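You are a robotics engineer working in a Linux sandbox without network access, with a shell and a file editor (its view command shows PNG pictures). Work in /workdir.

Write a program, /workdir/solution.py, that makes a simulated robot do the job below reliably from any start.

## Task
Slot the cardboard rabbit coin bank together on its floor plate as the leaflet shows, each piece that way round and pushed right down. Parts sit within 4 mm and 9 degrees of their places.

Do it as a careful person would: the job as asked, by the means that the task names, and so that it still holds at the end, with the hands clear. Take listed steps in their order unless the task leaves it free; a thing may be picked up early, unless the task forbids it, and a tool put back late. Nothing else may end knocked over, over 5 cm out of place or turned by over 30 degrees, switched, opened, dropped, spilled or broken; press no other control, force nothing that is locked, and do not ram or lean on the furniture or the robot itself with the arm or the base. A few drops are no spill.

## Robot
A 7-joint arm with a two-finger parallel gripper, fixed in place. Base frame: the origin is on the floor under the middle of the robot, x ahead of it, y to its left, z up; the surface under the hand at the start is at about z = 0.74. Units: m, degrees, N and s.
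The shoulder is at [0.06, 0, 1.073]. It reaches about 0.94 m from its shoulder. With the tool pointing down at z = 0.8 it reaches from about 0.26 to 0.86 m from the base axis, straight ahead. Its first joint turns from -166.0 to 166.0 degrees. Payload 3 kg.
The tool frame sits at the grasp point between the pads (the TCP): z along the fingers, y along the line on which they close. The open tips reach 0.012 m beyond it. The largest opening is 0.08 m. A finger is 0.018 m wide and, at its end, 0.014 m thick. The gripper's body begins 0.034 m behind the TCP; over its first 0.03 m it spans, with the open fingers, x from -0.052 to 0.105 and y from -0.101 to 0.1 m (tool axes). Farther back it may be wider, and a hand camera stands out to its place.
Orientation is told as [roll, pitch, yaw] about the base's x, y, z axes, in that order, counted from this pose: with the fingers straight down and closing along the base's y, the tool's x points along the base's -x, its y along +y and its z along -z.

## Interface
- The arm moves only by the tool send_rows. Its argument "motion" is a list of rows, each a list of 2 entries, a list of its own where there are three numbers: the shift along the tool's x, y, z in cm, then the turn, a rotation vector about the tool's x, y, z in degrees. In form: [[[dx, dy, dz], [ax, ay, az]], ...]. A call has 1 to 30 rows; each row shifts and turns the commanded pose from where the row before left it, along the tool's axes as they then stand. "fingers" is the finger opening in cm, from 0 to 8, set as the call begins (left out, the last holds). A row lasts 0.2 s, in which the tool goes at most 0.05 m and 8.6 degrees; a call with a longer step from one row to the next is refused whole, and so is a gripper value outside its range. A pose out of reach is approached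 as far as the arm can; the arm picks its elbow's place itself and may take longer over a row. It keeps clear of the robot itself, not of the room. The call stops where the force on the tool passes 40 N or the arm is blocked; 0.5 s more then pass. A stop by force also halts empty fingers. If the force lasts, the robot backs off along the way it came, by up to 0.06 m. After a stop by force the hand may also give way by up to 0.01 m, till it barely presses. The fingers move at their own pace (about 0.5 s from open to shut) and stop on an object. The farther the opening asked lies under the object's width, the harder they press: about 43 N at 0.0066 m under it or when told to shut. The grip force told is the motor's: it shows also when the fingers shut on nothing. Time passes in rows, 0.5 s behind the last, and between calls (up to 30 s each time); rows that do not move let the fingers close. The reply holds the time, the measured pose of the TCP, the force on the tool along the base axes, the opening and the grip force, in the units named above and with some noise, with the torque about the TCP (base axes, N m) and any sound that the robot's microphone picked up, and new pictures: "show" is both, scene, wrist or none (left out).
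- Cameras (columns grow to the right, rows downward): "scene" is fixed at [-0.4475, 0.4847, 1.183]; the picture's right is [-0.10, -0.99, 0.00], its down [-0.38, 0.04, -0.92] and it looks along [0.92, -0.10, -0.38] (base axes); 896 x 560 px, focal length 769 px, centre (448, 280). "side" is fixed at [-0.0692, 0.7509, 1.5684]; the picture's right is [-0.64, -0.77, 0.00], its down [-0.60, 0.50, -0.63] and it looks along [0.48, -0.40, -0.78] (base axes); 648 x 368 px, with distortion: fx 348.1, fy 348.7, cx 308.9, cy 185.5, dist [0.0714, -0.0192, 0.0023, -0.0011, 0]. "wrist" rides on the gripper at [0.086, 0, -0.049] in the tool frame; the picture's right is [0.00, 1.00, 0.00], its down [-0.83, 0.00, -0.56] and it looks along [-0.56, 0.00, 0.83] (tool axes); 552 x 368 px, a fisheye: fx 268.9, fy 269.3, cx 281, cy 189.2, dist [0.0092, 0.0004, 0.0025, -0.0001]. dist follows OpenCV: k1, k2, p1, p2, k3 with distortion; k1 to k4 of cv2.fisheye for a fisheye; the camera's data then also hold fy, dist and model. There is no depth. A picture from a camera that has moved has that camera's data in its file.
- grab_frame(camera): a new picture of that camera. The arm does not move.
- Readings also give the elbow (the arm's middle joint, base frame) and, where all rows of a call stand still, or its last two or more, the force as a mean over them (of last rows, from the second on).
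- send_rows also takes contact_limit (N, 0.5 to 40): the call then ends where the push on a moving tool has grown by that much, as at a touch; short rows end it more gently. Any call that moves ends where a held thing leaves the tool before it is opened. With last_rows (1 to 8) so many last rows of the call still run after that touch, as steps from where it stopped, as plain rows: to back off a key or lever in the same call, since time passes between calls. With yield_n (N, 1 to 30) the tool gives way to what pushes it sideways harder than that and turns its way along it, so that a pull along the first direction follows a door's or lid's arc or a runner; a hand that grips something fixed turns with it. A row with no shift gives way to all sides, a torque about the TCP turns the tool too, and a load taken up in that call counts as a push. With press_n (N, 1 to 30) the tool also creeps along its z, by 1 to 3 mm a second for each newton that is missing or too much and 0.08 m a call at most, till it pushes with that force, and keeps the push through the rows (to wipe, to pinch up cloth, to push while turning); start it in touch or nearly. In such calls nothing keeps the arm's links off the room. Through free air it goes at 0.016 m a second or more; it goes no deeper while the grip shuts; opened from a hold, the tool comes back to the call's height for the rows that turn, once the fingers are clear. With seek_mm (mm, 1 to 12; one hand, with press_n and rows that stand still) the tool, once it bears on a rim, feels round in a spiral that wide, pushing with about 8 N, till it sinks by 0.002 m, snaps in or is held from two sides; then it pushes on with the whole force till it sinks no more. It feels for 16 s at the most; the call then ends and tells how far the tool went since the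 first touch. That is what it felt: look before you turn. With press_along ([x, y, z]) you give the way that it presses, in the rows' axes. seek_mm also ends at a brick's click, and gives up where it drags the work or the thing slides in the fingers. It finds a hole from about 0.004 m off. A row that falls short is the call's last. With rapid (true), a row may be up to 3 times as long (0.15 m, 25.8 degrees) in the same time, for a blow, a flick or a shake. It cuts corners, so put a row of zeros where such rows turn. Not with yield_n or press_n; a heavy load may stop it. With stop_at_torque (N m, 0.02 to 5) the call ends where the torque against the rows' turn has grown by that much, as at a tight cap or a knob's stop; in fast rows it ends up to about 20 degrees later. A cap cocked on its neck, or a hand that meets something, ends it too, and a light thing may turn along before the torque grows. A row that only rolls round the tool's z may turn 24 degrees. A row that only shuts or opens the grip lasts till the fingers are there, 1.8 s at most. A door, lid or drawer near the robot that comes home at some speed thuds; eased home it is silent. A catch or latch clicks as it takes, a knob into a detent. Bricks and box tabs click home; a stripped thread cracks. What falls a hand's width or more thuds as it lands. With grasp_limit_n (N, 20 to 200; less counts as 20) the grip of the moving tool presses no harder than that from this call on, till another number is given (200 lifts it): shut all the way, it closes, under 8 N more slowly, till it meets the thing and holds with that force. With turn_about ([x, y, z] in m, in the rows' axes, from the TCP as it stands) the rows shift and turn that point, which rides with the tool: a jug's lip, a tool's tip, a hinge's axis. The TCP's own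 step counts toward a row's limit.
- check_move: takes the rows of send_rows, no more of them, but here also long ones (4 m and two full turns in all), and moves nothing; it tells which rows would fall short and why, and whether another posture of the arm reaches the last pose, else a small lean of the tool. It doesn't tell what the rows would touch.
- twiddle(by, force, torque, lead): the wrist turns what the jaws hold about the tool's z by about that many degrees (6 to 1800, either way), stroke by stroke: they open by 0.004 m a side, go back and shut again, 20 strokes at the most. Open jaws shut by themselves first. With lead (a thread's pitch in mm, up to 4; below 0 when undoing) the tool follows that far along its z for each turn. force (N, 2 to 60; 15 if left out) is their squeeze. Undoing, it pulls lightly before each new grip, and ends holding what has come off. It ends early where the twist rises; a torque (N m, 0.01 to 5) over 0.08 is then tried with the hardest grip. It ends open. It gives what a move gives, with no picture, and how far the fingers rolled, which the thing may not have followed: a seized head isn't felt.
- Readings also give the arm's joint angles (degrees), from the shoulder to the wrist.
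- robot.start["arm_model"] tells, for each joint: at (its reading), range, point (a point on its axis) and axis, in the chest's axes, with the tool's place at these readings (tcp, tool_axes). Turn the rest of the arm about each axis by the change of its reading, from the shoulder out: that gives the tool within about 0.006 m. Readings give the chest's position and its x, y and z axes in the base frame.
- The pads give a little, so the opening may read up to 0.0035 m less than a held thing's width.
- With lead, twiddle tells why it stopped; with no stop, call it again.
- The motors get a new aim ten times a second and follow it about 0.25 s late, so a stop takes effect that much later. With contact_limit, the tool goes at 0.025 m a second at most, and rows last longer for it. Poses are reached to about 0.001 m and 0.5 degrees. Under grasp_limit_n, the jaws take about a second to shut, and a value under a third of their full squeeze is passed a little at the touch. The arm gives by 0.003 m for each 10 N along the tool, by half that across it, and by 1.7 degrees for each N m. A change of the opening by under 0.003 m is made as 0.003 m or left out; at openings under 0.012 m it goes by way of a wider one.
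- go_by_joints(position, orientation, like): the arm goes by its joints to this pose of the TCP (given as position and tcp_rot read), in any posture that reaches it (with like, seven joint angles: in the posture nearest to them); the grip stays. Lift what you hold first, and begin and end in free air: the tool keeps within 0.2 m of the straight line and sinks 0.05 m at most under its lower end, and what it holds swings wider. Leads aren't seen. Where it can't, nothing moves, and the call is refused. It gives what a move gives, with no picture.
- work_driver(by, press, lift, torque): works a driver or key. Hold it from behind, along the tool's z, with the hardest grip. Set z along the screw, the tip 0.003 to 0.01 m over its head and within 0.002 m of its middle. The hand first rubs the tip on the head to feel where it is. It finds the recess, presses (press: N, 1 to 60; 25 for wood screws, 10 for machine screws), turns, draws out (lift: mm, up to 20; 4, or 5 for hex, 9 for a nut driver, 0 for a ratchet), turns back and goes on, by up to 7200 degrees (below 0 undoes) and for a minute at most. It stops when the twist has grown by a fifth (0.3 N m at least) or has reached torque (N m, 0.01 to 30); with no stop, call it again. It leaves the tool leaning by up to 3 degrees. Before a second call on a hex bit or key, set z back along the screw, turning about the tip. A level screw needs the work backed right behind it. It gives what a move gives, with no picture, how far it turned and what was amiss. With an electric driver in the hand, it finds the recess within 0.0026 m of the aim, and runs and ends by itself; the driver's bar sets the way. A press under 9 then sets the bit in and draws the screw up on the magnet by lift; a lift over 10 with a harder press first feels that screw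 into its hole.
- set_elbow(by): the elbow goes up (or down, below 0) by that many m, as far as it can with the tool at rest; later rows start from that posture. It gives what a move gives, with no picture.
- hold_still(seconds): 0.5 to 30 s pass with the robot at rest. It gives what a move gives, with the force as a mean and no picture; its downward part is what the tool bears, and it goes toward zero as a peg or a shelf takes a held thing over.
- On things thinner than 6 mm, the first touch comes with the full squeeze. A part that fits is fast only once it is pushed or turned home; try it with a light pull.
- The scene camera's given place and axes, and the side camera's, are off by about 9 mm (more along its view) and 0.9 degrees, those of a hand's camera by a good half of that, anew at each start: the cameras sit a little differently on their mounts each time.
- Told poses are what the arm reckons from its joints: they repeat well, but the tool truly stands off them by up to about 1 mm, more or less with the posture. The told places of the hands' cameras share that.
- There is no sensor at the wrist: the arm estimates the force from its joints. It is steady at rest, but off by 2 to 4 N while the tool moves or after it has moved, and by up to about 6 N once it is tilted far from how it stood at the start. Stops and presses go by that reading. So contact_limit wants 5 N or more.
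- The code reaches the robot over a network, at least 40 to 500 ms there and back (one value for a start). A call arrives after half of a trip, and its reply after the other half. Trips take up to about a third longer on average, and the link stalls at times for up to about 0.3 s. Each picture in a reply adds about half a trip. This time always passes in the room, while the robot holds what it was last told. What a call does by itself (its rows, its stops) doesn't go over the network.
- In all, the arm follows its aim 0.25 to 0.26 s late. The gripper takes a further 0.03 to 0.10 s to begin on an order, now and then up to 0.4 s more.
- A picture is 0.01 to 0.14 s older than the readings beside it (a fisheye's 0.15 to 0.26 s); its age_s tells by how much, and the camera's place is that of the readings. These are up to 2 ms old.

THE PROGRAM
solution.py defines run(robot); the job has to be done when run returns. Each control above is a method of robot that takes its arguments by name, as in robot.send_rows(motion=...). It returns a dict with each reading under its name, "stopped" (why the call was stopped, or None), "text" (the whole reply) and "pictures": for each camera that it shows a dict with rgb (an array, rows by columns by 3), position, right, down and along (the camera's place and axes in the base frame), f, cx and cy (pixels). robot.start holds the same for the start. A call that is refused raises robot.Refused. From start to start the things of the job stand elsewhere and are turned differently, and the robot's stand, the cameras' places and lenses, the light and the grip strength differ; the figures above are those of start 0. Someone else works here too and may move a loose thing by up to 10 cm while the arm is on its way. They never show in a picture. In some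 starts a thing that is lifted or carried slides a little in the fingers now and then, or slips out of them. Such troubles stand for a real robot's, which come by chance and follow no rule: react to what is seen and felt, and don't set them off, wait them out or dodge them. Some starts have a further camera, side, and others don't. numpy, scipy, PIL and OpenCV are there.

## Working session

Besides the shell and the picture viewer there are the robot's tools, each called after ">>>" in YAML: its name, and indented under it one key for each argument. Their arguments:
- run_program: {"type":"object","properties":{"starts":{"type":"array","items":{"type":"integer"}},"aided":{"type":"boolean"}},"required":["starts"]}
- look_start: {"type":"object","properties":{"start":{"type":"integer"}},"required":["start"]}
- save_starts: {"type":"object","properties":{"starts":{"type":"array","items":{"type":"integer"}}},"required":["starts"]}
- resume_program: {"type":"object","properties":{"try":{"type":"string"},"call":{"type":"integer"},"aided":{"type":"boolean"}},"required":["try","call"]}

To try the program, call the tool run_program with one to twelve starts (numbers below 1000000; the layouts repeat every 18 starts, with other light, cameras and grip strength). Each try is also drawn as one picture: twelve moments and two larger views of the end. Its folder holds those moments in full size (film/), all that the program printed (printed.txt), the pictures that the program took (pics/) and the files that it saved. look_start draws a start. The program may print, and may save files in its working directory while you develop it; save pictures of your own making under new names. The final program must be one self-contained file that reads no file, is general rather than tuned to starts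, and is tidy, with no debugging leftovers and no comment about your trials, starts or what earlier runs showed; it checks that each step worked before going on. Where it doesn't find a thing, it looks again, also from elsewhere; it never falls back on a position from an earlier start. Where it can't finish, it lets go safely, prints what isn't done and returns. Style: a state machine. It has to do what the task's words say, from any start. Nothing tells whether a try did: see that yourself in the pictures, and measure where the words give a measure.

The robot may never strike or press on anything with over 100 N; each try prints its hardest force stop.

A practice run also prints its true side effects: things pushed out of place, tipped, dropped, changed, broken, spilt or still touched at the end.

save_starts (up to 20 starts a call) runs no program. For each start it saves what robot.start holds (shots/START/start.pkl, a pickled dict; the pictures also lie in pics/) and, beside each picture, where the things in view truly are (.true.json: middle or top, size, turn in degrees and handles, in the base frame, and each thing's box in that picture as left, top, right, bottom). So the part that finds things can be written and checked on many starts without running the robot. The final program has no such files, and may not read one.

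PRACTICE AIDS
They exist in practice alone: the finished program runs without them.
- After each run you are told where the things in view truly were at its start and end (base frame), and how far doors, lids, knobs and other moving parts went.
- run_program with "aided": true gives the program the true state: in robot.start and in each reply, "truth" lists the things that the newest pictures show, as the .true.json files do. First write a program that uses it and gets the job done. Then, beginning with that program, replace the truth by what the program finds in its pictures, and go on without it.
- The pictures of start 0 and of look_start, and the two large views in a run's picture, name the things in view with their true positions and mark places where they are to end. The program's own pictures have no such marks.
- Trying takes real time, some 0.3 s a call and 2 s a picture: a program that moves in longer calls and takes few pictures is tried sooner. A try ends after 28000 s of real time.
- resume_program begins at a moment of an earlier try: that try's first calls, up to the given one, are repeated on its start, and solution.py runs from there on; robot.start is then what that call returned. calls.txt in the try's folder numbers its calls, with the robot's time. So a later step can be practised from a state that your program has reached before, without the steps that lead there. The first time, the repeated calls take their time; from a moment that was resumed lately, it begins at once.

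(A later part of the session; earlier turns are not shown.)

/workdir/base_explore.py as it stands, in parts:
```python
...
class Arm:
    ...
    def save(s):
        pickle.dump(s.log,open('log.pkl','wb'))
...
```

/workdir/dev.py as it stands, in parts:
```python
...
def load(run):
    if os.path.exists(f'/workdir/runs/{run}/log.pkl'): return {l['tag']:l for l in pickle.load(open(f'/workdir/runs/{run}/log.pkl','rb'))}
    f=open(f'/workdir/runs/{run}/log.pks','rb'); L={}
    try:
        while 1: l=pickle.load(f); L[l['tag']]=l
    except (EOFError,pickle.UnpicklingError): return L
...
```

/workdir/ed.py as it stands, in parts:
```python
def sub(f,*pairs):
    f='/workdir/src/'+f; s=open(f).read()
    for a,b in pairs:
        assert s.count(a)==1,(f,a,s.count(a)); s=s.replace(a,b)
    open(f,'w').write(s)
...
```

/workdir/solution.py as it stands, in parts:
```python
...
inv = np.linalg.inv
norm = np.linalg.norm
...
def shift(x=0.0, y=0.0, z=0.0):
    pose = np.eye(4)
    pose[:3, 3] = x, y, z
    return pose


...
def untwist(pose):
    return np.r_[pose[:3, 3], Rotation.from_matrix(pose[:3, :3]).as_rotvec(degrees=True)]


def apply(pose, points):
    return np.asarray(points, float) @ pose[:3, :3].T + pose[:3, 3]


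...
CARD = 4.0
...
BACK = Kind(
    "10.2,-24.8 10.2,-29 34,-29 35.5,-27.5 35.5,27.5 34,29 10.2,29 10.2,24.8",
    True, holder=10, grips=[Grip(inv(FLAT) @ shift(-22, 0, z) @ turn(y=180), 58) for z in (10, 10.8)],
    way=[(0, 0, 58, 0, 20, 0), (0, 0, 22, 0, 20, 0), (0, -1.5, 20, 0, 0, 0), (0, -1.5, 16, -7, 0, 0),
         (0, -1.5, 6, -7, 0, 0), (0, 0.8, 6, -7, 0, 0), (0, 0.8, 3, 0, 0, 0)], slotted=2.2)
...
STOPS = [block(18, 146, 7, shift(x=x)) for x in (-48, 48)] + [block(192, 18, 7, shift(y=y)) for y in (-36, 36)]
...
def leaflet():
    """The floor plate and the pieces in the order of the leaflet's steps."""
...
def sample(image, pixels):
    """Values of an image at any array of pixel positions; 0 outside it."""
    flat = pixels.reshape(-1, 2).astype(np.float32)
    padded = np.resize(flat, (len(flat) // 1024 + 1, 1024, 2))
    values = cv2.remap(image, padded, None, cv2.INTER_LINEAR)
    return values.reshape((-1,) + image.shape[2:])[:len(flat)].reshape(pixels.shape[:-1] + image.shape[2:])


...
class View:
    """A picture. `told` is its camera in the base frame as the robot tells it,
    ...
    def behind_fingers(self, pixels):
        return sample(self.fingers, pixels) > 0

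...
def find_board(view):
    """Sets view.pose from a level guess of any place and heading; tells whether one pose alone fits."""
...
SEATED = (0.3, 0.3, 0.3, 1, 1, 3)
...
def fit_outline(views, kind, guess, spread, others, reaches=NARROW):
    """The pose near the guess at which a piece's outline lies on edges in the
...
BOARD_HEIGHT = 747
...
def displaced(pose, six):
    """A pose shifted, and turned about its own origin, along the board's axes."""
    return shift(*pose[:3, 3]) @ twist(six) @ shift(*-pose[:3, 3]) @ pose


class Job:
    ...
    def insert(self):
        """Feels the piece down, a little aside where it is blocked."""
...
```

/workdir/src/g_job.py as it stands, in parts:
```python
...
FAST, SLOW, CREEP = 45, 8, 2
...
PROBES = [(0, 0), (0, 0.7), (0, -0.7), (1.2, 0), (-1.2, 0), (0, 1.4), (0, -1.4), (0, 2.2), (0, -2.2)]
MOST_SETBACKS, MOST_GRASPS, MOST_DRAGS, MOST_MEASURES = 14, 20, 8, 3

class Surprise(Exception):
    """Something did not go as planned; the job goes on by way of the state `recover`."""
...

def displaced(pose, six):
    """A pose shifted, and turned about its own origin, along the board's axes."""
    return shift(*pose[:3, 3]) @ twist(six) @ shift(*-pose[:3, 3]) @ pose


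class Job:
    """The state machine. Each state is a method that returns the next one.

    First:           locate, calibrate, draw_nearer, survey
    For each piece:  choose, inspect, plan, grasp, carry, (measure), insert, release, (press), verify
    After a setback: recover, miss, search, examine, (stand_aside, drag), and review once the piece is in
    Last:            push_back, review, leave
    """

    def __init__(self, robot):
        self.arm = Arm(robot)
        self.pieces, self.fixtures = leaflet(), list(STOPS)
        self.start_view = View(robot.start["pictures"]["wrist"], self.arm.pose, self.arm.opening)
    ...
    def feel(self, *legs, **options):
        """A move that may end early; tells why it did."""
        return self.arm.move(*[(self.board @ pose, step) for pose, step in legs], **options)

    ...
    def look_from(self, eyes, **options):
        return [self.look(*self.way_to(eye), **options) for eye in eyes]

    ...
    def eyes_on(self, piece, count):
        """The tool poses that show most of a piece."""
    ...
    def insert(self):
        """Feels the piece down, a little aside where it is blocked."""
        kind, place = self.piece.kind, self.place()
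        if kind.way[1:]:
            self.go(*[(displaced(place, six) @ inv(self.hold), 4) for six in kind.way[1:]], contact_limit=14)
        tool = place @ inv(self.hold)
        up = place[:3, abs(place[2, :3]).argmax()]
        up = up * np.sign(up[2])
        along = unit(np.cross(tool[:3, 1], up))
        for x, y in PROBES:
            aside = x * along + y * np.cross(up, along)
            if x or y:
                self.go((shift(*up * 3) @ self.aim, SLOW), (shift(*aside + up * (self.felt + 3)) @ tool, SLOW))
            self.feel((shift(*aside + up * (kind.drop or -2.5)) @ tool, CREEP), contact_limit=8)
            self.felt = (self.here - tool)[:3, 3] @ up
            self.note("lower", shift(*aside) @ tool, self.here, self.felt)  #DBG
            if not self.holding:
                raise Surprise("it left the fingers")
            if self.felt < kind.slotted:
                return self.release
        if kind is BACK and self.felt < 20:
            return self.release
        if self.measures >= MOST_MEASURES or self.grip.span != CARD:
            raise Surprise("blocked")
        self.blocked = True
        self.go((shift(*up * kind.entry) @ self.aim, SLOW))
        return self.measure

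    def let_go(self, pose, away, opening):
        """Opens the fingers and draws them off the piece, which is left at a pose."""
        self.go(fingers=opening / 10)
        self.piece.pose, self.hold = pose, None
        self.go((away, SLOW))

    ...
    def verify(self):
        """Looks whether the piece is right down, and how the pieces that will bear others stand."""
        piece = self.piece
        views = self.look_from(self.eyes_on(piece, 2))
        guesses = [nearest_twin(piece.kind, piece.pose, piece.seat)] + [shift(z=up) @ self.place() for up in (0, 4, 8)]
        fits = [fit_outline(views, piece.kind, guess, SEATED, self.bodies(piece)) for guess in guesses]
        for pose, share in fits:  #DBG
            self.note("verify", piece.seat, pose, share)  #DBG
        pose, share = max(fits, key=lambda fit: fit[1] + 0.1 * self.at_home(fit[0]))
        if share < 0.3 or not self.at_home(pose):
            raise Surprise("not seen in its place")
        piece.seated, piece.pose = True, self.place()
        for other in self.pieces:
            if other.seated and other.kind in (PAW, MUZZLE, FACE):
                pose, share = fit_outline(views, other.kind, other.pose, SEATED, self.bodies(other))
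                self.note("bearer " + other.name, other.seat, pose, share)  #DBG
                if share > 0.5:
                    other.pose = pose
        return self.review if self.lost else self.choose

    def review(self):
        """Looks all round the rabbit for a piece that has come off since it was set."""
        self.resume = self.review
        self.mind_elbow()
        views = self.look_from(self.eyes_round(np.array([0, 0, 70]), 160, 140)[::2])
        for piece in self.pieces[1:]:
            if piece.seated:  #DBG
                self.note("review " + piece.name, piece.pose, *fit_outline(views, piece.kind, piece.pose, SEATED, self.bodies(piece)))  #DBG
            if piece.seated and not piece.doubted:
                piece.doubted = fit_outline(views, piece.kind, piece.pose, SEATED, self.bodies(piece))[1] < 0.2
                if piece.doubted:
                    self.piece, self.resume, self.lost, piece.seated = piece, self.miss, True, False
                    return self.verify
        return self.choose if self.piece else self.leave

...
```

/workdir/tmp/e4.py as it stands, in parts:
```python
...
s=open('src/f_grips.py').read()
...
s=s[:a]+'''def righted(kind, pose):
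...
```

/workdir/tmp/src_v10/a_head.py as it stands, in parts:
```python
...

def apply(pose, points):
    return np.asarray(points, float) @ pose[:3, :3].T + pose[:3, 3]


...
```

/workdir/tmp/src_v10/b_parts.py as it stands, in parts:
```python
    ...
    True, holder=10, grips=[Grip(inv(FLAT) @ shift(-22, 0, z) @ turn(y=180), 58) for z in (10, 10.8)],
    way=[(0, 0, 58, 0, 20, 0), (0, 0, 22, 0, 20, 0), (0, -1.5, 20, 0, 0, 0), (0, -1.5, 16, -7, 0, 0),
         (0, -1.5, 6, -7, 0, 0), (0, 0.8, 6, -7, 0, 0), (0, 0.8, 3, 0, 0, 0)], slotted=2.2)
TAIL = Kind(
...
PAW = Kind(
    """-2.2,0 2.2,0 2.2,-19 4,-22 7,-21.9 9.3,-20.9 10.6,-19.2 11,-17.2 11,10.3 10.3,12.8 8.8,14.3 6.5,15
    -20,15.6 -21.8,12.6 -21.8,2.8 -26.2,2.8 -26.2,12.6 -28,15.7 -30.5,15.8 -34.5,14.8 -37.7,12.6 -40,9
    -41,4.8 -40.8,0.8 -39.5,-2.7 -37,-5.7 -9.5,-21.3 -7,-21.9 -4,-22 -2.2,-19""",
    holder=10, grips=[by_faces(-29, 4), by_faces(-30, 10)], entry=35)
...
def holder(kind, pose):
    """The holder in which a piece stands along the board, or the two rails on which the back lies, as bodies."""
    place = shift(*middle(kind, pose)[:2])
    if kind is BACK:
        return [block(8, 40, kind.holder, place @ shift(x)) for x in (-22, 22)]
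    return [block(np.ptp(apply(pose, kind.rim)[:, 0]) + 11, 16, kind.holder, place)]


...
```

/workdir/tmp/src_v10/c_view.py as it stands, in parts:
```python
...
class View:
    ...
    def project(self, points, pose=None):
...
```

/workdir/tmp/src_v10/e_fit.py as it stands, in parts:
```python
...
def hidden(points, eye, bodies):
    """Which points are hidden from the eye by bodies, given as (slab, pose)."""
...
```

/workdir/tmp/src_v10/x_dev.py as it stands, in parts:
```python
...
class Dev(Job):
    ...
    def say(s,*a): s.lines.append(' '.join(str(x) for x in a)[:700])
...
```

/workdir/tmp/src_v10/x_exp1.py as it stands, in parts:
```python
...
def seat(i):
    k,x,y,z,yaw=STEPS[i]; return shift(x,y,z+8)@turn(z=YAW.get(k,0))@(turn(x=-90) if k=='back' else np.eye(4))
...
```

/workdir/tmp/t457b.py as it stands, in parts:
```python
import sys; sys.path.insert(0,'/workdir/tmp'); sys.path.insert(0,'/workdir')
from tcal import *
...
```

```bash
cd /workdir; cat > tmp/tback.py <<'E'
import sys, json, glob, os, pickle, numpy as np
sys.path.insert(0,'/workdir')
from PIL import Image
import solution as S
from solution import *
def told(d):
    t=shift(*1000*np.array(d['position'])); t[:3,:3]=np.array([d['right'],d['down'],d['along']]).T; return t
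cam=shift(86,0,-49); cam[:3,:3]=np.array([[0,1,0],[-.83,0,-.56],[-.56,0,.83]]).T
def pic(f):
    d=json.load(open(f)); d['rgb']=np.array(Image.open(f[:-4]+'png').convert('RGB')); return d
class Run:
    def __init__(s,run):
        s.fs=sorted(glob.glob(run+'/pics/*_wrist.json'))
        d0=pic(s.fs[0]); s.cast=View(d0,told(d0)@inv(cam),80).cast
        s.board=shift(z=BOARD_HEIGHT)
        for f in s.fs[:4]+s.fs[17:19]: s.view(f)
    def view(s,f,opening=80):
        d=pic(f); v=View(d,told(d)@inv(cam),opening,s.cast); v.pose=inv(s.board)@v.told
        if find_board(v):
            s.board=v.told@inv(v.pose); return v
def one(run):
    r=Run(run); P=leaflet(); back=P[5]; c=back.seat[:3,3]
    bodies=list(STOPS)+[(p.kind,p.seat) for p in P[:5]]
    board=r.board; out=[]
    # the back is carried with the hand pitched over the rabbit: take the pairs after a gap in the calls
    cand=[]
    for f,g in zip(r.fs[25:],r.fs[26:]):
        ok=True
        for h in (f,g):
            p=(inv(board)@told(json.load(open(h))))[:3,3]-c
            ok&=abs(abs(p[1])/norm(p[:2]))>0.45 and abs(norm(p[:2])-150)<16 and 115<p[2]<175
        if ok: cand.append((f,g))
    for f,g in cand[:8]:
        vs=[r.view(f,72),r.view(g,72)]
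        if None in vs: continue
        ps=[v.pose[:3,3]-c for v in vs]
        if max(abs(norm(p[:2])-150) for p in ps)>3.5: continue
        fits=[fit_outline(vs,BACK,shift(z=u)@back.seat,SEATED,bodies) for u in (0,4,8)]
        pose,share=max(fits,key=lambda f:f[1])
        six=untwist(inv(shift(*c))@pose@inv(back.seat)@shift(*c))
        top=(apply(pose,BACK.rim)-apply(back.seat,BACK.rim))[:,2].max()
        out.append((os.path.basename(f)[:3],np.round(six,1).tolist(),round(top,1),round(share,2)))
    return run,out
if __name__=='__main__':
    from multiprocessing import Pool
    runs=sorted(glob.glob('runs/043_*')+glob.glob('runs/042_*'))
    with Pool(2) as p:
        for run,out in p.imap(one,runs): print(run[5:],*out,flush=True)
E
time OMP_NUM_THREADS=1 timeout 200 python tmp/tback.py
```

```text
042_start448
042_start449
042_start450 ('105', [0.6, 1.3, 0.9, -2.7, -0.1, 0.5], np.float64(2.4), np.float64(0.87))
042_start451 ('104', [0.1, 0.0, 0.5, -1.4, 0.3, 0.4], np.float64(1.4), np.float64(0.61))
042_start452 ('102', [0.0, 0.0, 0.3, 0.1, 0.2, -0.1], np.float64(0.5), np.float64(0.73))
042_start453 ('105', [-0.0, 1.3, 1.2, -2.4, -0.1, -0.2], np.float64(2.5), np.float64(0.87))
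042_start454
042_start455
042_start456 ('103', [-0.1, 0.1, 0.3, 0.3, 0.4, -0.1], np.float64(0.7), np.float64(0.71))
042_start457 ('118', [0.1, 0.7, 0.6, -2.5, 0.2, 0.3], np.float64(2.0), np.float64(0.92))
042_start458 ('104', [0.3, 0.5, 0.3, -0.1, -0.0, -0.8], np.float64(0.4), np.float64(0.8))
042_start459 ('106', [0.5, 0.9, 0.5, -2.4, 0.0, 0.3], np.float64(1.8), np.float64(0.91))
043_start460 ('119', [0.0, 1.2, 1.1, -2.9, 0.3, 0.0], np.float64(2.7), np.float64(0.88))
043_start461
043_start462 ('127', [0.1, -0.1, -0.1, -0.9, 0.4, 0.0], np.float64(0.6), np.float64(0.87))
043_start463 ('102', [-0.4, 0.9, 0.6, -2.4, 0.2, -0.0], np.float64(1.9), np.float64(0.91))
043_start464 ('107', [0.3, 0.1, 0.2, 0.1, 0.1, -0.1], np.float64(0.4), np.float64(0.71))
043_start465
043_start466 ('110', [-0.2, 0.9, 0.7, -2.7, 0.7, 0.5], np.float64(2.5), np.float64(0.92))
043_start467
043_start468 ('105', [0.2, 0.3, 0.4, -0.9, 0.0, 0.2], np.float64(0.9), np.float64(0.73))
043_start469 ('122', [-0.0, 1.1, 5.3, 4.4, 0.7, 0.3], np.float64(7.9), np.float64(0.93)) ('148', [0.5, 1.2, 0.8, -2.7, -0.1, 0.6], np.float64(2.3), np.float64(0.89))
043_start470 ('102', [-0.0, 0.4, 0.3, -0.1, 0.0, 0.1], np.float64(0.4), np.float64(0.68))
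043_start471 ('105', [0.4, 0.2, 0.3, 0.1, -0.1, -0.1], np.float64(0.4), np.float64(0.78))
real	0m46.686s
user	1m21.895s
sys	0m4.912s
```

```bash
cd /workdir; cat > tmp/tb2.py <<'E'
import sys; sys.path.insert(0,'/workdir/tmp')
from tback import *
import cv2
P=leaflet(); back=P[5]
def crop(run,n,r=None):
    r=r or Run('runs/'+run); v=r.view(f'runs/{run}/pics/{n}_wrist.json',72)
    rgb=pic(f'runs/{run}/pics/{n}_wrist.json')['rgb']
    c=v.project(back.seat[None,:3,3])[0]; K=4
    x0,y0=int(c[0]-80),int(c[1]-55)
    im=cv2.resize(rgb[max(y0,0):y0+110,x0:x0+160],None,fx=K,fy=K,interpolation=cv2.INTER_CUBIC)
    for kind,seat,side,col in ((BACK,back.seat,-2,(255,0,0)),(BACK,back.seat,2,(0,255,255))):
        for p in v.project(apply(seat,kind.rim[::3]+(0,side,0))):
            cv2.circle(im,(int((p[0]-x0+.5)*K),int((p[1]-y0+.5)*K)),1,col,-1)
    cv2.putText(im,run[-3:]+' '+n,(5,20),0,0.7,(255,255,255),2)
    return im
ims=[crop(*a) for a in (('043_start462','127'),('043_start460','119'),('043_start464','107'),('043_start462','142'),('043_start463','102'),('043_start470','102'))]
Image.fromarray(np.vstack([np.hstack(ims[:3]),np.hstack(ims[3:])])).save('tmp/s4.png')
E
python tmp/tb2.py; for s in runs/043_* runs/042_*; do python - $s <<'E'
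import sys,glob,os
ns=[int(os.path.basename(f)[:3]) for f in sorted(glob.glob(sys.argv[1]+'/pics/*_wrist.png'))]
print(sys.argv[1][-3:],[(a,b-a) for a,b in zip(ns,ns[1:]) if b-a>9],end='; ')
E
done
```

```text
460 []; 461 [(37, 12)]; 462 [(103, 24), (242, 20)]; 463 []; 464 [(275, 11)]; 465 [(107, 24)]; 466 []; 467 [(105, 15)]; 468 []; 469 [(97, 25)]; 470 [(111, 24)]; 471 []; 448 []; 449 []; 450 []; 451 [(271, 12)]; 452 []; 453 []; 454 []; 455 []; 456 []; 457 []; 458 []; 459 []; 
```

View /workdir/tmp/s4.png

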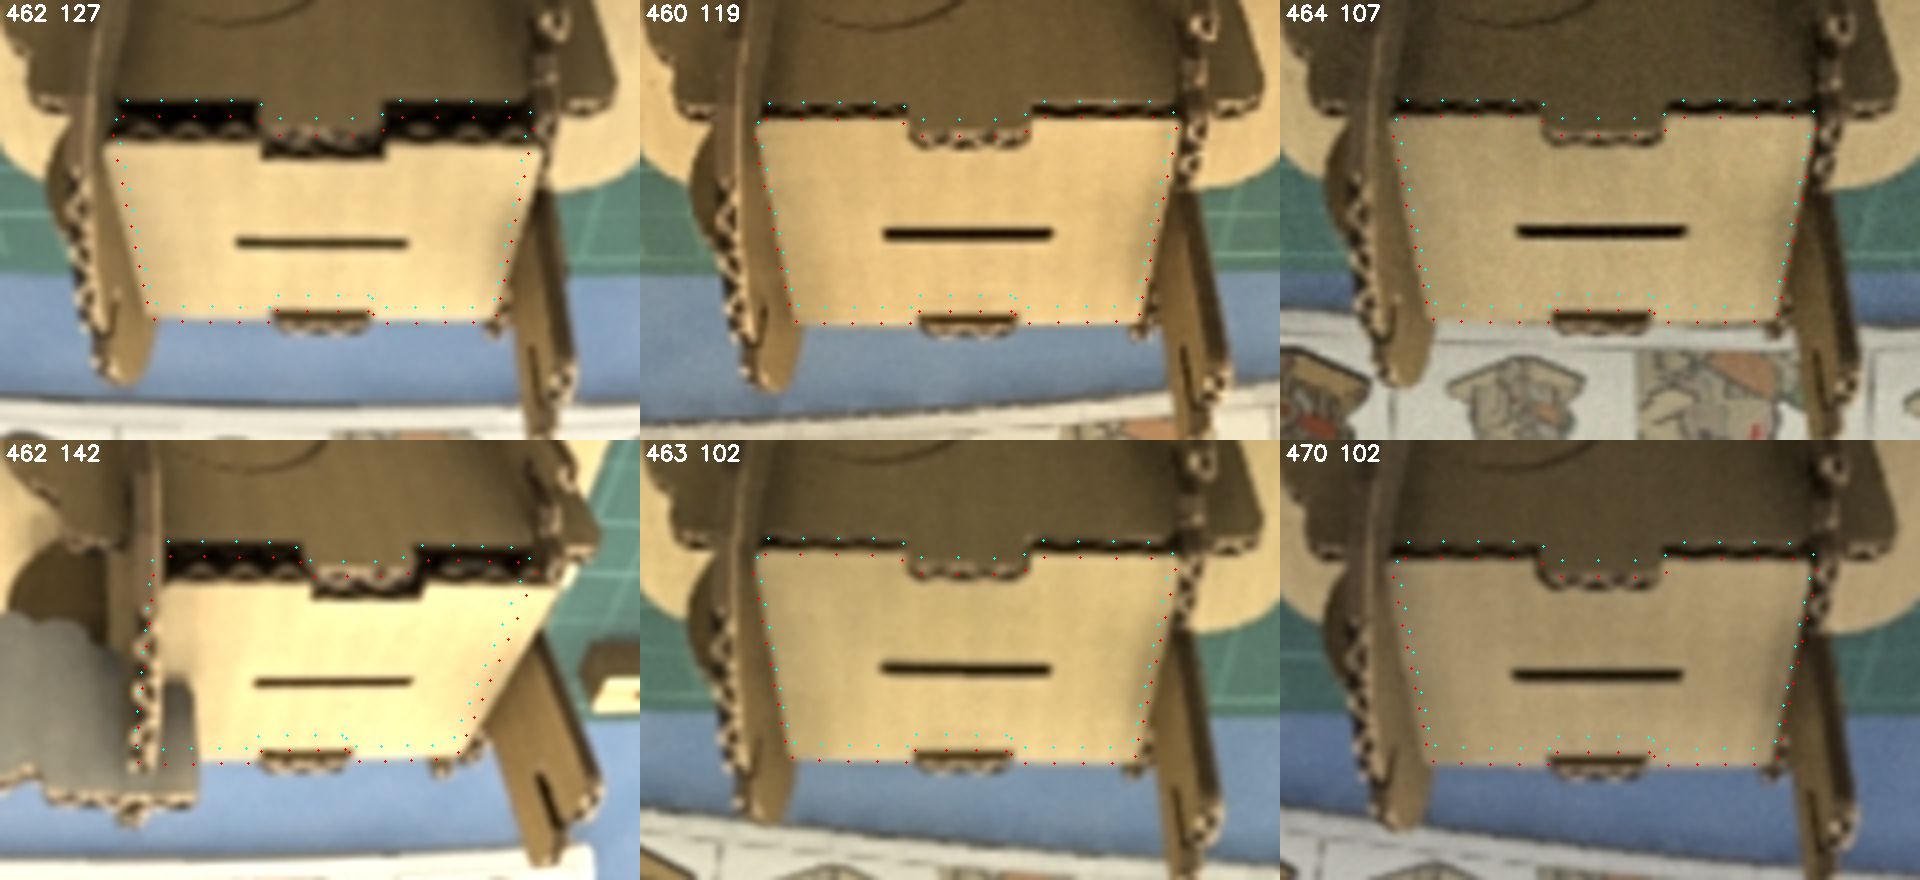

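```bash
cd /workdir; cat build_dev.sh; head -60 src/x_dev.py; sed -n 88,122p runs/043_start462/calls.txt | awk '{printf "%s:%s ", $1,$2}'; echo; sed -n 88,125p runs/043_start465/calls.txt | awk '{printf "%s:%s ", $1,$2}'; sed -n '/^def hidden/,/^def /p' solution.py | head -24; grep -n "^def \|^# ---" src/e_fit.py
cat > tmp/face.py <<'E'
import sys; sys.path.insert(0,'/workdir/tmp')
from tback import *
RESTS = [(0, 0, 0, 0, 0, 0), (0, -0.8, 3.4, -7, 0, 0), (0, 0.8, 3.4, 7, 0, 0), (0, 0, 7, 0, 0, 0)]
def face_shows(views, pose, others):
    rim, outward = BACK.rim[abs(BACK.outward[:, 2]) > 0.9], BACK.outward[abs(BACK.outward[:, 2]) > 0.9]
    slot = np.array([(x, 0, 0) for x in np.linspace(-14, 14, 50)] * 2)
    beside = slot + np.repeat([(0, 0, 4), (0, 0, -4)], 50, 0)
    light, dark = (shift(z=CARD / 2) @ pose, np.vstack([rim - 1.5 * outward, beside])), None
    top = shift(z=CARD / 2) @ pose
    light, dark = apply(top, np.vstack([rim - 1.5 * outward, beside])), apply(top, np.vstack([rim + 1.5 * outward, slot]))
    steps = []; sl=[]
    for view in views:
        seen = ~hidden(light, view.pose[:3, 3], others) & ~view.behind_fingers(view.project(light))
        step = np.clip(sample(view.grey, view.project(light)) - sample(view.grey, view.project(dark)), -0.6, 0.6)
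        steps += list(step[seen]); sl+=list(step[-100:][seen[-100:]])
    return np.mean(steps), np.mean(sl)
def two(run):
    r=Run(run); P=leaflet(); back=P[5]; c=back.seat[:3,3]
    bodies=list(STOPS)+[(p.kind,p.seat) for p in P[:5]]
    board=r.board; out=[]; cand=[]
    for f,g in zip(r.fs[25:],r.fs[26:]):
        ok=True
        for h in (f,g):
            p=(inv(board)@told(json.load(open(h))))[:3,3]-c
            ok&=abs(norm(p[:2])-150)<45 and 115<p[2]<175
        if ok and 95<int(os.path.basename(f)[:3])<155: cand.append((f,g))
    for f,g in cand[:10]:
        vs=[r.view(f,72),r.view(g,72)]
        if None in vs: continue
        ps=[v.pose[:3,3]-c for v in vs]
        if max(abs(norm(p[:2])-150) for p in ps)>3.5: continue
        sc=[max(face_shows(vs,shift(y=y)@displaced(back.seat,six),bodies) for y in (-.7,0,.7)) for six in RESTS]
        out.append((os.path.basename(f)[:3],int(np.argmax([s[0] for s in sc])),np.round(sc,2).T.tolist()))
    vs=[v for v in (r.view(f,15) for f in r.fs[-5:]) if v]
    end=face_shows(vs,back.seat,list(STOPS)+[(p.kind,p.seat) for p in P if p is not back])
    return run,out,np.round(end,2)
if __name__=='__main__':
    from multiprocessing import Pool
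    runs=sorted(glob.glob('runs/043_*')+glob.glob('runs/042_*'))
    with Pool(2) as p:
        for run,out,end in p.imap(two,runs): print(run[-3:],*out,'END',end,flush=True)
E
time OMP_NUM_THREADS=1 timeout 200 python tmp/face.py
```

```text
cat src/a_head.py src/b_parts.py src/c_view.py src/d_arm.py src/e_fit.py src/f_find.py src/f_grips.py src/g_job.py src/x_dev.py $1 > solution.py && python -c "import solution"

import pickle,sys,time
np.set_printoptions(precision=1,suppress=True,linewidth=200)
class Spy:
    def __init__(s,robot,job): s.robot=robot; s.job=job; s.start=robot.start; s.Refused=robot.Refused
    def go_by_joints(s,**o): s.job.say('   joints'); return s.robot.go_by_joints(**o)
    def send_rows(s,motion,**o):
        j=s.job; R=j.hook(motion,o) or s.robot.send_rows(motion=motion,**o)
        j.say('   call',len(motion),{k:v for k,v in o.items() if v!='none'},'t',R['time_s'],'F',R['wrist_force'],'w',R['gripper_width'],R['grasp_force'],'j',R['joint angles'],'STOP '+R['stopped'] if R['stopped'] else '',
              [l for l in R['text'].split('\n') if l.split(':')[0] not in ('time_s','position','tcp_rot','wrist_force','wrist_torque','gripper_width','grasp_force','joint angles','elbow',"joints allow a turn about the tool's z of",'chest position','chest axes','truth','mean force') and not l.startswith('stop')] or '')
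        return R
class Dev(Job):
    def __init__(s,robot):
        s.tags=[]; s.lines=[]; s.state='start'; s.count={}; s.real=robot; s.file=open('log.pks','wb')
        super().__init__(Spy(robot,s))
    def hook(s,motion,o): return None
    def say(s,*a): s.lines.append(' '.join(str(x) for x in a)[:700])
    def enter(s,state):
        s.state=state.__name__; s.say('==',s.state,s.piece.name if s.piece else '')
        if s.state=='grasp': s.say('   grip span',round(s.grip.span,1),'tool',untwist(s.piece.pose@s.grip.pose@turn(x=180)),'aside',None if s.aside is None else untwist(s.aside))
    def note(s,tag,a,b,q): s.say('  ',tag,untwist(inv(a)@b),round(float(q),2))
    def found(s,pose):
        for r,P in find_loose.fits: s.say('   found %.2f share %.2f'%(r,r.share),middle(s.piece.kind,P),'n',(100*P[:3,1]).round())
    def picture(s,*a,**o):
        v=super().picture(*a,**o); R=s.arm.reading
        i=s.pieces.index(s.piece)-1 if s.piece else -1; key='%d %s'%(i,s.state); n=s.count[key]=s.count.get(key,-1)+1
        s.sync()
        s.last=(dict(tag=key+str(n),cast=v.cast,pic=R['pictures']['wrist'],tool=s.arm.pose,opening=s.arm.opening,pose=v.pose,pred=v.pose,E=s.mount,truth=R.get('truth'),hold=s.hold,time=R['time_s'],poses=[p.pose for p in s.pieces],seated=[p.seated for p in s.pieces],
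                     fixtures=[(k.corners,2*k.half,P) for k,P in s.fixtures]),v)
        s.say('   pic',key+str(n))
        return v
    def scene_picture(s,*a):
        v=super().scene_picture(*a); R=s.arm.reading
        i=s.pieces.index(s.piece)-1 if s.piece else -1; key='%d scene'%i; n=s.count[key]=s.count.get(key,-1)+1; s.sync()
        pickle.dump(dict(tag=key+str(n),cast=1,pic=R['pictures']['scene'],tool=s.arm.pose,here=s.here,opening=s.arm.opening,pose=v.pose,told=v.told,hold=s.hold,slid=s.true,truth=R.get('truth'),poses=[p.pose for p in s.pieces],
                     fixtures=[(k.corners,2*k.half,P) for k,P in s.fixtures]),s.file)
        return v
    true=None
    def measured(s,hold,share):
        if hold is not None: s.say('   measured',untwist(hold@inv(s.hold))[[0,2,4]],'share %.2f'%share,'at',s.here[:3,3].round(),'' if s.true is None else 'err %s'%untwist(hold@inv(s.true))[[0,2,4]])
    last=None
    def sync(s):
        if s.last: s.last[0]['pose']=s.last[1].pose; pickle.dump(s.last[0],s.file); s.last=None
MAKE=Dev
def run(robot):
    x=MAKE(robot)
    try: x.run()
    finally:
        x.sync(); x.file.close(); open('log.txt','w').write('\n'.join(x.lines))
        print('drawn',round(x.drawn,1),'probes',sum(l.startswith('   lower') for l in x.lines)-sum(l.startswith('== insert') for l in x.lines),'t',x.arm.reading['time_s'])
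88:315.8 89:317.7 90:318.9 91:320.8 92:322.0 93:323.8 94:325.0 95:326.9 96:328.1 97:329.9 98:330.9 99:332.1 100:334.2 101:338.6 102:341.1 103:344.4 104:349.9 105:351.9 106:353.1 107:354.5 108:359.0 109:366.0 110:367.6 111:368.6 112:369.8 113:371.8 114:376.4 115:378.8 116:380.1 117:381.9 118:384.3 119:389.1 120:392.2 121:395.4 122:398.5 
88:300.7 89:301.8 90:303.5 91:304.6 92:306.5 93:307.6 94:309.1 95:310.2 96:312.1 97:313.1 98:314.8 99:315.8 100:317.4 101:318.2 102:319.3 103:321.1 104:325.4 105:327.6 106:330.6 107:335.9 108:337.7 109:338.7 110:340.0 111:344.3 112:351.1 113:352.5 114:353.4 115:354.4 116:356.3 117:360.8 118:362.9 119:364.2 120:365.9 121:368.2 122:372.6 123:375.6 124:378.6 125:381.8 def hidden(points, eye, bodies):
    """Which points are hidden from the eye by bodies, given as (slab, pose)."""
    out = np.zeros(len(points), bool)
    for slab, pose in bodies:
        origin, rays = apply(inv(pose), eye), (points - eye) @ pose[:3, :3]
        climb = np.where(abs(rays[:, 1]) < 1e-6, 1e-6, rays[:, 1])
        enters, leaves = np.clip((np.array([[-slab.half], [slab.half]]) - origin[1]) / climb, 0, 1)
        for part in (enters, (enters + leaves) / 2, leaves):
            out |= (enters != leaves) & slab.covers(origin + rays * part[:, None])
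    return out


def silhouette(view, kind, pose, others):
3:# ---------------------------------------------------------------- outlines in pictures
14:def hidden(points, eye, bodies):
26:def silhouette(view, kind, pose, others):
48:def new_flutes(view, known):
60:def find_edges(view, pixels, tangent, normal, reach):
71:def outline_edges(view, kind, pose, others, reach):
81:def fit_outline(views, kind, guess, spread, others, reaches=NARROW):
100:# ---------------------------------------------------------------- a piece in the fingers
102:def likeness(before, after, kind, hold):
116:def register(view, bodies, reach=32):
140:def loose_in_pads(hold):
145:def find_pinched(view, kind, hold):
153:def find_hold(views, covers, kind, hold):
448 ('110', 0, [[0.5400000214576721, 0.009999999776482582, -0.07000000029802322, -0.009999999776482582], [0.6000000238418579, -0.029999999329447746, -0.23999999463558197, -0.009999999776482582]]) END [0.55 0.6 ]
449 ('151', 0, [[0.5400000214576721, 0.14000000059604645, -0.09000000357627869, 0.0], [0.6000000238418579, 0.1899999976158142, -0.30000001192092896, 0.009999999776482582]]) END [0.58 0.6 ]
450 ('105', 0, [[0.550000011920929, 0.17000000178813934, -0.09000000357627869, -0.0], [0.6000000238418579, 0.23999999463558197, -0.30000001192092896, 0.009999999776482582]]) END [0.57 0.6 ]
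451 ('104', 0, [[0.5400000214576721, -0.03999999910593033, 0.12999999523162842, -0.019999999552965164], [0.6000000238418579, -0.17000000178813934, 0.1599999964237213, -0.019999999552965164]]) END [0.38 0.41]
452 ('102', 0, [[0.5400000214576721, -0.09000000357627869, -0.029999999329447746, -0.009999999776482582], [0.6000000238418579, -0.20999999344348907, -0.1599999964237213, -0.0]]) END [0.56 0.6 ]
453 ('105', 0, [[0.550000011920929, 0.20999999344348907, -0.09000000357627869, -0.029999999329447746], [0.6000000238418579, 0.3100000023841858, -0.23000000417232513, -0.009999999776482582]]) END [0.46 0.54]
454 END [0.51 0.54]
455 END [0.51 0.56]
456 ('103', 0, [[0.5400000214576721, -0.07999999821186066, -0.029999999329447746, -0.009999999776482582], [0.6000000238418579, -0.20999999344348907, -0.1599999964237213, -0.0]]) END [0.56 0.6 ]
457 ('118', 0, [[0.5400000214576721, -0.07999999821186066, -0.10000000149011612, 0.0], [0.6000000238418579, -0.20000000298023224, -0.30000001192092896, 0.009999999776482582]]) END [0.55 0.6 ]
458 ('104', 0, [[0.5400000214576721, -0.029999999329447746, -0.07000000029802322, -0.0], [0.6000000238418579, -0.10000000149011612, -0.23999999463558197, 0.0]]) END [0.37 0.45]
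459 ('106', 0, [[0.550000011920929, -0.07000000029802322, -0.09000000357627869, 0.009999999776482582], [0.6000000238418579, -0.20999999344348907, -0.30000001192092896, 0.009999999776482582]]) END [0.56 0.6 ]
460 ('119', 0, [[0.5400000214576721, 0.20000000298023224, -0.07999999821186066, -0.0], [0.6000000238418579, 0.30000001192092896, -0.3100000023841858, 0.0]]) END [0.55 0.6 ]
461 END [0.54 0.58]
462 ('127', 1, [[0.07999999821186066, 0.5400000214576721, 0.41999998688697815, -0.05999999865889549], [-0.07000000029802322, 0.6000000238418579, 0.6000000238418579, -0.23999999463558197]]) END [0.01 0.05]
463 ('102', 0, [[0.5400000214576721, -0.07000000029802322, -0.10000000149011612, 0.0], [0.6000000238418579, -0.18000000715255737, -0.30000001192092896, 0.009999999776482582]]) END [0.56 0.6 ]
464 ('107', 0, [[0.5299999713897705, -0.07999999821186066, 0.0, -0.0], [0.6000000238418579, -0.20999999344348907, -0.10999999940395355, -0.0]]) END [0.27 0.31]
465 ('131', 1, [[0.25999999046325684, 0.550000011920929, 0.4300000071525574, -0.05000000074505806], [0.2199999988079071, 0.6000000238418579, 0.5899999737739563, -0.17000000178813934]]) END [0.55 0.59]
466 ('110', 0, [[0.550000011920929, -0.05000000074505806, -0.09000000357627869, 0.009999999776482582], [0.6000000238418579, -0.1599999964237213, -0.30000001192092896, 0.009999999776482582]]) END [0.55 0.6 ]
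467 ('120', 0, [[0.5400000214576721, -0.07000000029802322, -0.019999999552965164, -0.009999999776482582], [0.6000000238418579, -0.20000000298023224, -0.15000000596046448, 0.0]]) END [0.53 0.56]
468 ('105', 0, [[0.550000011920929, -0.09000000357627869, 0.05999999865889549, -0.009999999776482582], [0.6000000238418579, -0.25, 0.029999999329447746, -0.009999999776482582]]) END [0.56 0.6 ]
469 ('122', 2, [[-0.10000000149011612, 0.3499999940395355, 0.5400000214576721, 0.10000000149011612], [-0.3100000023841858, 0.5699999928474426, 0.6000000238418579, 0.14000000059604645]]) ('148', 0, [[0.550000011920929, 0.05999999865889549, -0.07999999821186066, 0.009999999776482582], [0.6000000238418579, 0.05999999865889549, -0.30000001192092896, 0.009999999776482582]]) END [0.55 0.6 ]
470 ('102', 0, [[0.5299999713897705, -0.019999999552965164, -0.05999999865889549, -0.0], [0.6000000238418579, -0.07999999821186066, -0.2199999988079071, 0.0]]) END [0.55 0.6 ]
471 ('105', 0, [[0.550000011920929, -0.07999999821186066, -0.03999999910593033, -0.03999999910593033], [0.6000000238418579, -0.20999999344348907, -0.12999999523162842, -0.009999999776482582]]) END [0.56 0.6 ]
real	1m32.129s
user	2m47.833s
sys	0m9.212s
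```

```bash
cd /workdir; cp -r src tmp/src_v10b; cat > tmp/e1.py <<'E'
import sys; sys.path.insert(0,'/workdir')
from ed import *
sub('b_parts.py',("""    way=[(0, 0, 58, 0, 20, 0), (0, 0, 22, 0, 20, 0), (0, -1.5, 20, 0, 0, 0), (0, -1.5, 16, -7, 0, 0),
         (0, -1.5, 6, -7, 0, 0), (0, 0.8, 6, -7, 0, 0), (0, 0.8, 3, 0, 0, 0)], slotted=2.2)""",
"""    way=[(0, 0, 58, 0, 20, 0), (0, 0, 22, 0, 20, 0), (0, -1.5, 20, 0, 0, 0)], slotted=2.2)"""))
sub('e_fit.py',("""# ---------------------------------------------------------------- a piece in the fingers
""",'''def face_contrast(views, pose, others):
    """How clearly the back's light top face, at a pose, stands out from its long sides and its coin slot."""
    long_side = abs(BACK.outward[:, 2]) > 0.9
    rim, outward = BACK.rim[long_side], BACK.outward[long_side]
    slot = np.linspace((-14, 0, 0), (14, 0, 0), 50)
    top = shift(z=CARD / 2) @ pose
    light = apply(top, np.vstack([rim - 1.5 * outward, slot + (0, 0, 4), slot - (0, 0, 4)]))
    dark = apply(top, np.vstack([rim + 1.5 * outward, slot, slot]))
    steps = []
    for view in views:
        pixels = view.project(light)
        seen = ~hidden(light, view.pose[:3, 3], others) & ~view.behind_fingers(pixels)
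        steps += list((sample(view.grey, pixels) - sample(view.grey, view.project(dark)))[seen])
    return np.clip(steps, -0.6, 0.6).sum() / max(len(steps), 40)


def find_rest(views, seat, others):
    """Where the back lies on the flanks: the seat itself, a pose with one side up on a tab, or None."""
    rests = [seat] + [displaced(seat, (0, 0.8 * side, 3.4, 7 * side, 0, 0)) for side in (-1, 1)]
    scores = [max(face_contrast(views, shift(y=play) @ rest, others) for play in (-0.7, 0, 0.7)) for rest in rests]
    return rests[np.argmax(scores)] if max(scores) > 0.2 else None


# ---------------------------------------------------------------- a piece in the fingers
'''))
sub('g_job.py',
("MOST_SETBACKS, MOST_GRASPS, MOST_DRAGS, MOST_MEASURES =","HOOKS = [(-1.5, 0.8), (-3, 2.2), (3, -2.2), (-4, 3.2), (4, -3.2)]\nMOST_SETBACKS, MOST_GRASPS, MOST_DRAGS, MOST_MEASURES ="),
("carry, (measure), insert, release,","carry, (measure), insert or lay, release,"),
("""        tool = place @ inv(self.hold)
        up = place[:3, abs""","""        if kind is BACK:
            return self.lay
        tool = place @ inv(self.hold)
        up = place[:3, abs"""),
("""        if kind is BACK and self.felt < 20:
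            return self.release
""",""),
("""    def let_go(self, pose, away, opening):""",'''    def lay(self):
        """Hooks the back behind one flank's tab, bears against that tab and lowers the other side past its own."""
        place = self.place()
        tool = place @ inv(self.hold)
        for short, push in HOOKS:
            roll = -7 * np.sign(push)
            way = [(0, short, 16, roll, 0, 0), (0, short, 6, roll, 0, 0), (0, push, 6, roll, 0, 0), (0, push, 3, 0, 0, 0)]
            self.feel(*[(displaced(place, six) @ inv(self.hold), 4) for six in way], contact_limit=14)
            self.feel((shift(z=-2.5) @ tool, CREEP), contact_limit=8)
            self.felt = (self.here - tool)[2, 3]
            if not self.holding:
                raise Surprise("it left the fingers")
            if self.felt < BACK.slotted:
                break
        return self.release

    def let_go(self, pose, away, opening):'''),
("""        piece.seated, piece.pose = True, self.place()
        for other in self.pieces:
            if other.seated and other.kind in (PAW""","""        piece.seated, piece.pose = True, self.place()
        for other in self.pieces:
            if other.seated and other.kind in (PAW"""),
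("""        views = self.look_from(self.eyes_on(piece, 2))
        guesses = [""","""        views = self.look_from(self.eyes_on(piece, 2))
        if piece.kind is BACK:
            rest = find_rest(views, piece.seat, self.bodies(piece))
            if rest is None:
                raise Surprise("not seen in its place")
            if rest is not piece.seat:
                print("verify, back: one side rides on a tab")
                piece.pose = rest
                return self.plan
        guesses = ["""),
("""                piece.doubted = fit_outline(views, piece.kind, piece.pose, SEATED, self.bodies(piece))[1] < 0.2
""","""                others = self.bodies(piece)
                if piece.kind is BACK:
                    piece.doubted = find_rest(views, piece.seat, others) is not piece.seat
                else:
                    piece.doubted = fit_outline(views, piece.kind, piece.pose, SEATED, others)[1] < 0.2
"""))
s=open('/workdir/src/g_job.py').read(); i=s.index('def displaced'); j=s.index('class Job')
d=s[i:j]; open('/workdir/src/g_job.py','w').write(s[:i]+s[j:])
a=open('/workdir/src/a_head.py').read(); k=a.index('def apply('); open('/workdir/src/a_head.py','w').write(a[:k]+d+a[k:])
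E
python tmp/e1.py; grep -n "way=" src/b_parts.py; grep -n "way" src/b_parts.py | head
cat > src/x_back.py <<'E'

class Back(Dev):
    def draw_nearer(s):
        for p in s.pieces[1:6]: p.pose=p.seat; p.seated=p.kind is not BACK
        for p in s.pieces[6:]: p.pose=shift(0,2000,0)
        s.piece=s.pieces[5]; s.resume=s.miss
        return s.verify
    def clear_height(s,a,b):
        return max(super().clear_height(a,b),0 if s.piece else 170)
    def choose(s):
        s.say('DONE'); return s.leave
    def release(s):
        print('felt',round(s.felt,1)); return super().release()
MAKE=Back
E
cat build_dev.sh; sed -n '60,200p' src/x_dev.py; grep -n "self.enter\|\.note(\|\.say(" src/g_job.py | head -20; sh build_dev.sh src/x_back.py
```

```text
78:    def __init__(self, outline, mirrored=False, holder=16, grips=(), entry=0.0, way=None, slotted=7.5, drop=0.0):
105:    way=[(0, 0, 58, 0, 20, 0), (0, 0, 22, 0, 20, 0), (0, -1.5, 20, 0, 0, 0)], slotted=2.2)
74:    from which it may touch others on its way down. `way` leads to there, as shifts and turns
78:    def __init__(self, outline, mirrored=False, holder=16, grips=(), entry=0.0, way=None, slotted=7.5, drop=0.0):
83:        self.way = way or [(0, 0, entry + 30, 0, 0, 0)]
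105:    way=[(0, 0, 58, 0, 20, 0), (0, 0, 22, 0, 20, 0), (0, -1.5, 20, 0, 0, 0)], slotted=2.2)
cat src/a_head.py src/b_parts.py src/c_view.py src/d_arm.py src/e_fit.py src/f_find.py src/f_grips.py src/g_job.py src/x_dev.py $1 > solution.py && python -c "import solution"
47:            self.enter(state)  #DBG
308:        self.note("inspect", piece.pose, pose, share)  #DBG
377:                self.note("floor", shift(*tool[:3, 3]), shift(*self.here[:3, 3]), tilt(tool))  #DBG
422:        self.note("alike", self.hold, self.hold, alike)  #DBG
487:            self.note("lower", shift(*aside) @ tool, self.here, self.felt)  #DBG
537:        self.note("press", touch, self.here, 0)  #DBG
561:            self.note("verify", piece.seat, pose, share)  #DBG
569:                self.note("bearer " + other.name, other.seat, pose, share)  #DBG
581:                self.note("review " + piece.name, piece.pose, *fit_outline(views, piece.kind, piece.pose, SEATED, self.bodies(piece)))  #DBG
619:        self.note("down", self.aside @ inv(self.hold), self.here, 0)  #DBG
633:        self.note("drag", np.eye(4), shift(*way), tilt(touch))  #DBG
636:        self.note("touch", touch, self.here, 0)  #DBG
685:        self.note("examine", piece.pose, pose, share)  #DBG
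```

>>> resume_program:
  try: "runs/043_start462"
  call: 102

```text
start 462: the program ran to its end; ended at 859 s after 116 calls; force stops 0; side effects: none; picture: runs/044_start462/film.png
truly, at the start (base frame, m): rabbit flank middle [0.412, 0.597, 0.789], turned -45.0 degrees; rabbit flank middle [0.309, 0.699, 0.789], turned -45.0 degrees; rabbit chest middle [0.67, 0.339, 0.804], turned -45.0 degrees; rabbit rump middle [0.769, 0.24, 0.797], turned -45.0 degrees; hind foot middle [0.256, 0.413, 0.763], turned -45.0 degrees; hind foot middle [0.185, 0.484, 0.763], turned -45.0 degrees; rabbit tail middle [0.313, 0.469, 0.771], turned -45.0 degrees; front paw middle [0.482, 0.187, 0.768], turned -45.0 degrees; front paw middle [0.546, 0.123, 0.768], turned -45.0 degrees; rabbit carrot middle [0.221, 0.561, 0.763], turned -45.0 degrees; rabbit muzzle middle [0.358, 0.537, 0.788], turned -45.0 degrees; rabbit face middle [0.27, 0.625, 0.783], turned -45.0 degrees; whisker piece middle [0.631, 0.151, 0.765], turned -45.0 degrees; rabbit ear middle [0.613, 0.282, 0.793], turned -45.0 degrees; rabbit ear middle [0.673, 0.222, 0.793], turned -45.0 degrees; slotted rabbit back middle [0.542, 0.24, 0.759], turned -45.0 degrees
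truly, at the end (base frame, m): rabbit flank middle [0.567, 0.483, 0.778], turned -86.0 degrees; rabbit flank middle [0.464, 0.387, 0.788], turned -45.0 degrees; rabbit chest middle [0.597, 0.533, 0.782], turned 24.0 degrees; rabbit rump middle [0.601, 0.458, 0.792], turned 25.0 degrees; hind foot middle [0.256, 0.413, 0.763], turned -45.0 degrees; hind foot middle [0.185, 0.484, 0.763], turned -45.0 degrees; rabbit tail middle [0.313, 0.469, 0.771], turned -45.0 degrees; front paw middle [0.482, 0.187, 0.768], turned -45.0 degrees; front paw middle [0.546, 0.123, 0.768], turned -45.0 degrees; rabbit carrot middle [0.221, 0.561, 0.763], turned -45.0 degrees; rabbit muzzle middle [0.358, 0.537, 0.788], turned -45.0 degrees; rabbit face middle [0.27, 0.625, 0.783], turned -45.0 degrees; whisker piece middle [0.631, 0.151, 0.765], turned -45.0 degrees; rabbit ear middle [0.613, 0.282, 0.793], turned -45.0 degrees; rabbit ear middle [0.673, 0.222, 0.793], turned -45.0 degrees; slotted rabbit back middle [0.473, 0.409, 0.778], turned 135.0 degrees
verify, back: one side rides on a tab
felt 0.1
verify, back: not seen in its place
Not done: back, tail, far foot, near foot, far paw, near paw, carrot, muzzle, face, whiskers, far ear, near ear
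drawn 0.0 probes -1 t 858.7
```

>>> resume_program:
  try: "runs/043_start465"
  call: 105

```text
start 465: the program ran to its end; ended at 430 s after 29 calls; force stops 0; side effects: none; picture: runs/045_start465/film.png
truly, at the start (base frame, m): rabbit flank middle [0.482, 0.667, 0.789], turned -45.0 degrees; rabbit flank middle [0.38, 0.77, 0.789], turned -45.0 degrees; rabbit chest middle [0.74, 0.409, 0.804], turned -45.0 degrees; rabbit rump middle [0.839, 0.31, 0.797], turned -45.0 degrees; hind foot middle [0.327, 0.484, 0.763], turned -45.0 degrees; hind foot middle [0.256, 0.554, 0.763], turned -45.0 degrees; rabbit tail middle [0.383, 0.54, 0.771], turned -45.0 degrees; front paw middle [0.553, 0.257, 0.768], turned -45.0 degrees; front paw middle [0.617, 0.194, 0.768], turned -45.0 degrees; rabbit carrot middle [0.291, 0.632, 0.763], turned -45.0 degrees; rabbit muzzle middle [0.429, 0.608, 0.788], turned -45.0 degrees; rabbit face middle [0.341, 0.696, 0.783], turned -45.0 degrees; whisker piece middle [0.701, 0.222, 0.765], turned -45.0 degrees; rabbit ear middle [0.684, 0.353, 0.793], turned -45.0 degrees; rabbit ear middle [0.744, 0.293, 0.793], turned -45.0 degrees; slotted rabbit back middle [0.613, 0.31, 0.759], turned -45.0 degrees
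truly, at the end (base frame, m): rabbit flank middle [0.545, 0.468, 0.788], turned -45.0 degrees; rabbit flank middle [0.507, 0.429, 0.788], turned -45.0 degrees; rabbit chest middle [0.495, 0.479, 0.81], turned -135.0 degrees; rabbit rump middle [0.549, 0.426, 0.803], turned -135.0 degrees; hind foot middle [0.297, 0.453, 0.763], turned -45.0 degrees; hind foot middle [0.226, 0.524, 0.763], turned -45.0 degrees; rabbit tail middle [0.353, 0.51, 0.771], turned -45.0 degrees; front paw middle [0.523, 0.227, 0.768], turned -45.0 degrees; front paw middle [0.587, 0.163, 0.768], turned -45.0 degrees; rabbit carrot middle [0.261, 0.602, 0.763], turned -45.0 degrees; rabbit muzzle middle [0.399, 0.577, 0.788], turned -46.0 degrees; rabbit face middle [0.311, 0.665, 0.783], turned -45.0 degrees; whisker piece middle [0.671, 0.192, 0.765], turned -45.0 degrees; rabbit ear middle [0.653, 0.322, 0.793], turned -45.0 degrees; rabbit ear middle [0.714, 0.262, 0.793], turned -45.0 degrees; slotted rabbit back middle [0.522, 0.453, 0.823], turned 135.0 degrees
verify, back: one side rides on a tab
grasp, back: not in the fingers
Not done: tail, far foot, near foot, far paw, near paw, carrot, muzzle, face, whiskers, far ear, near ear
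drawn 0.0 probes 0 t 429.6
```

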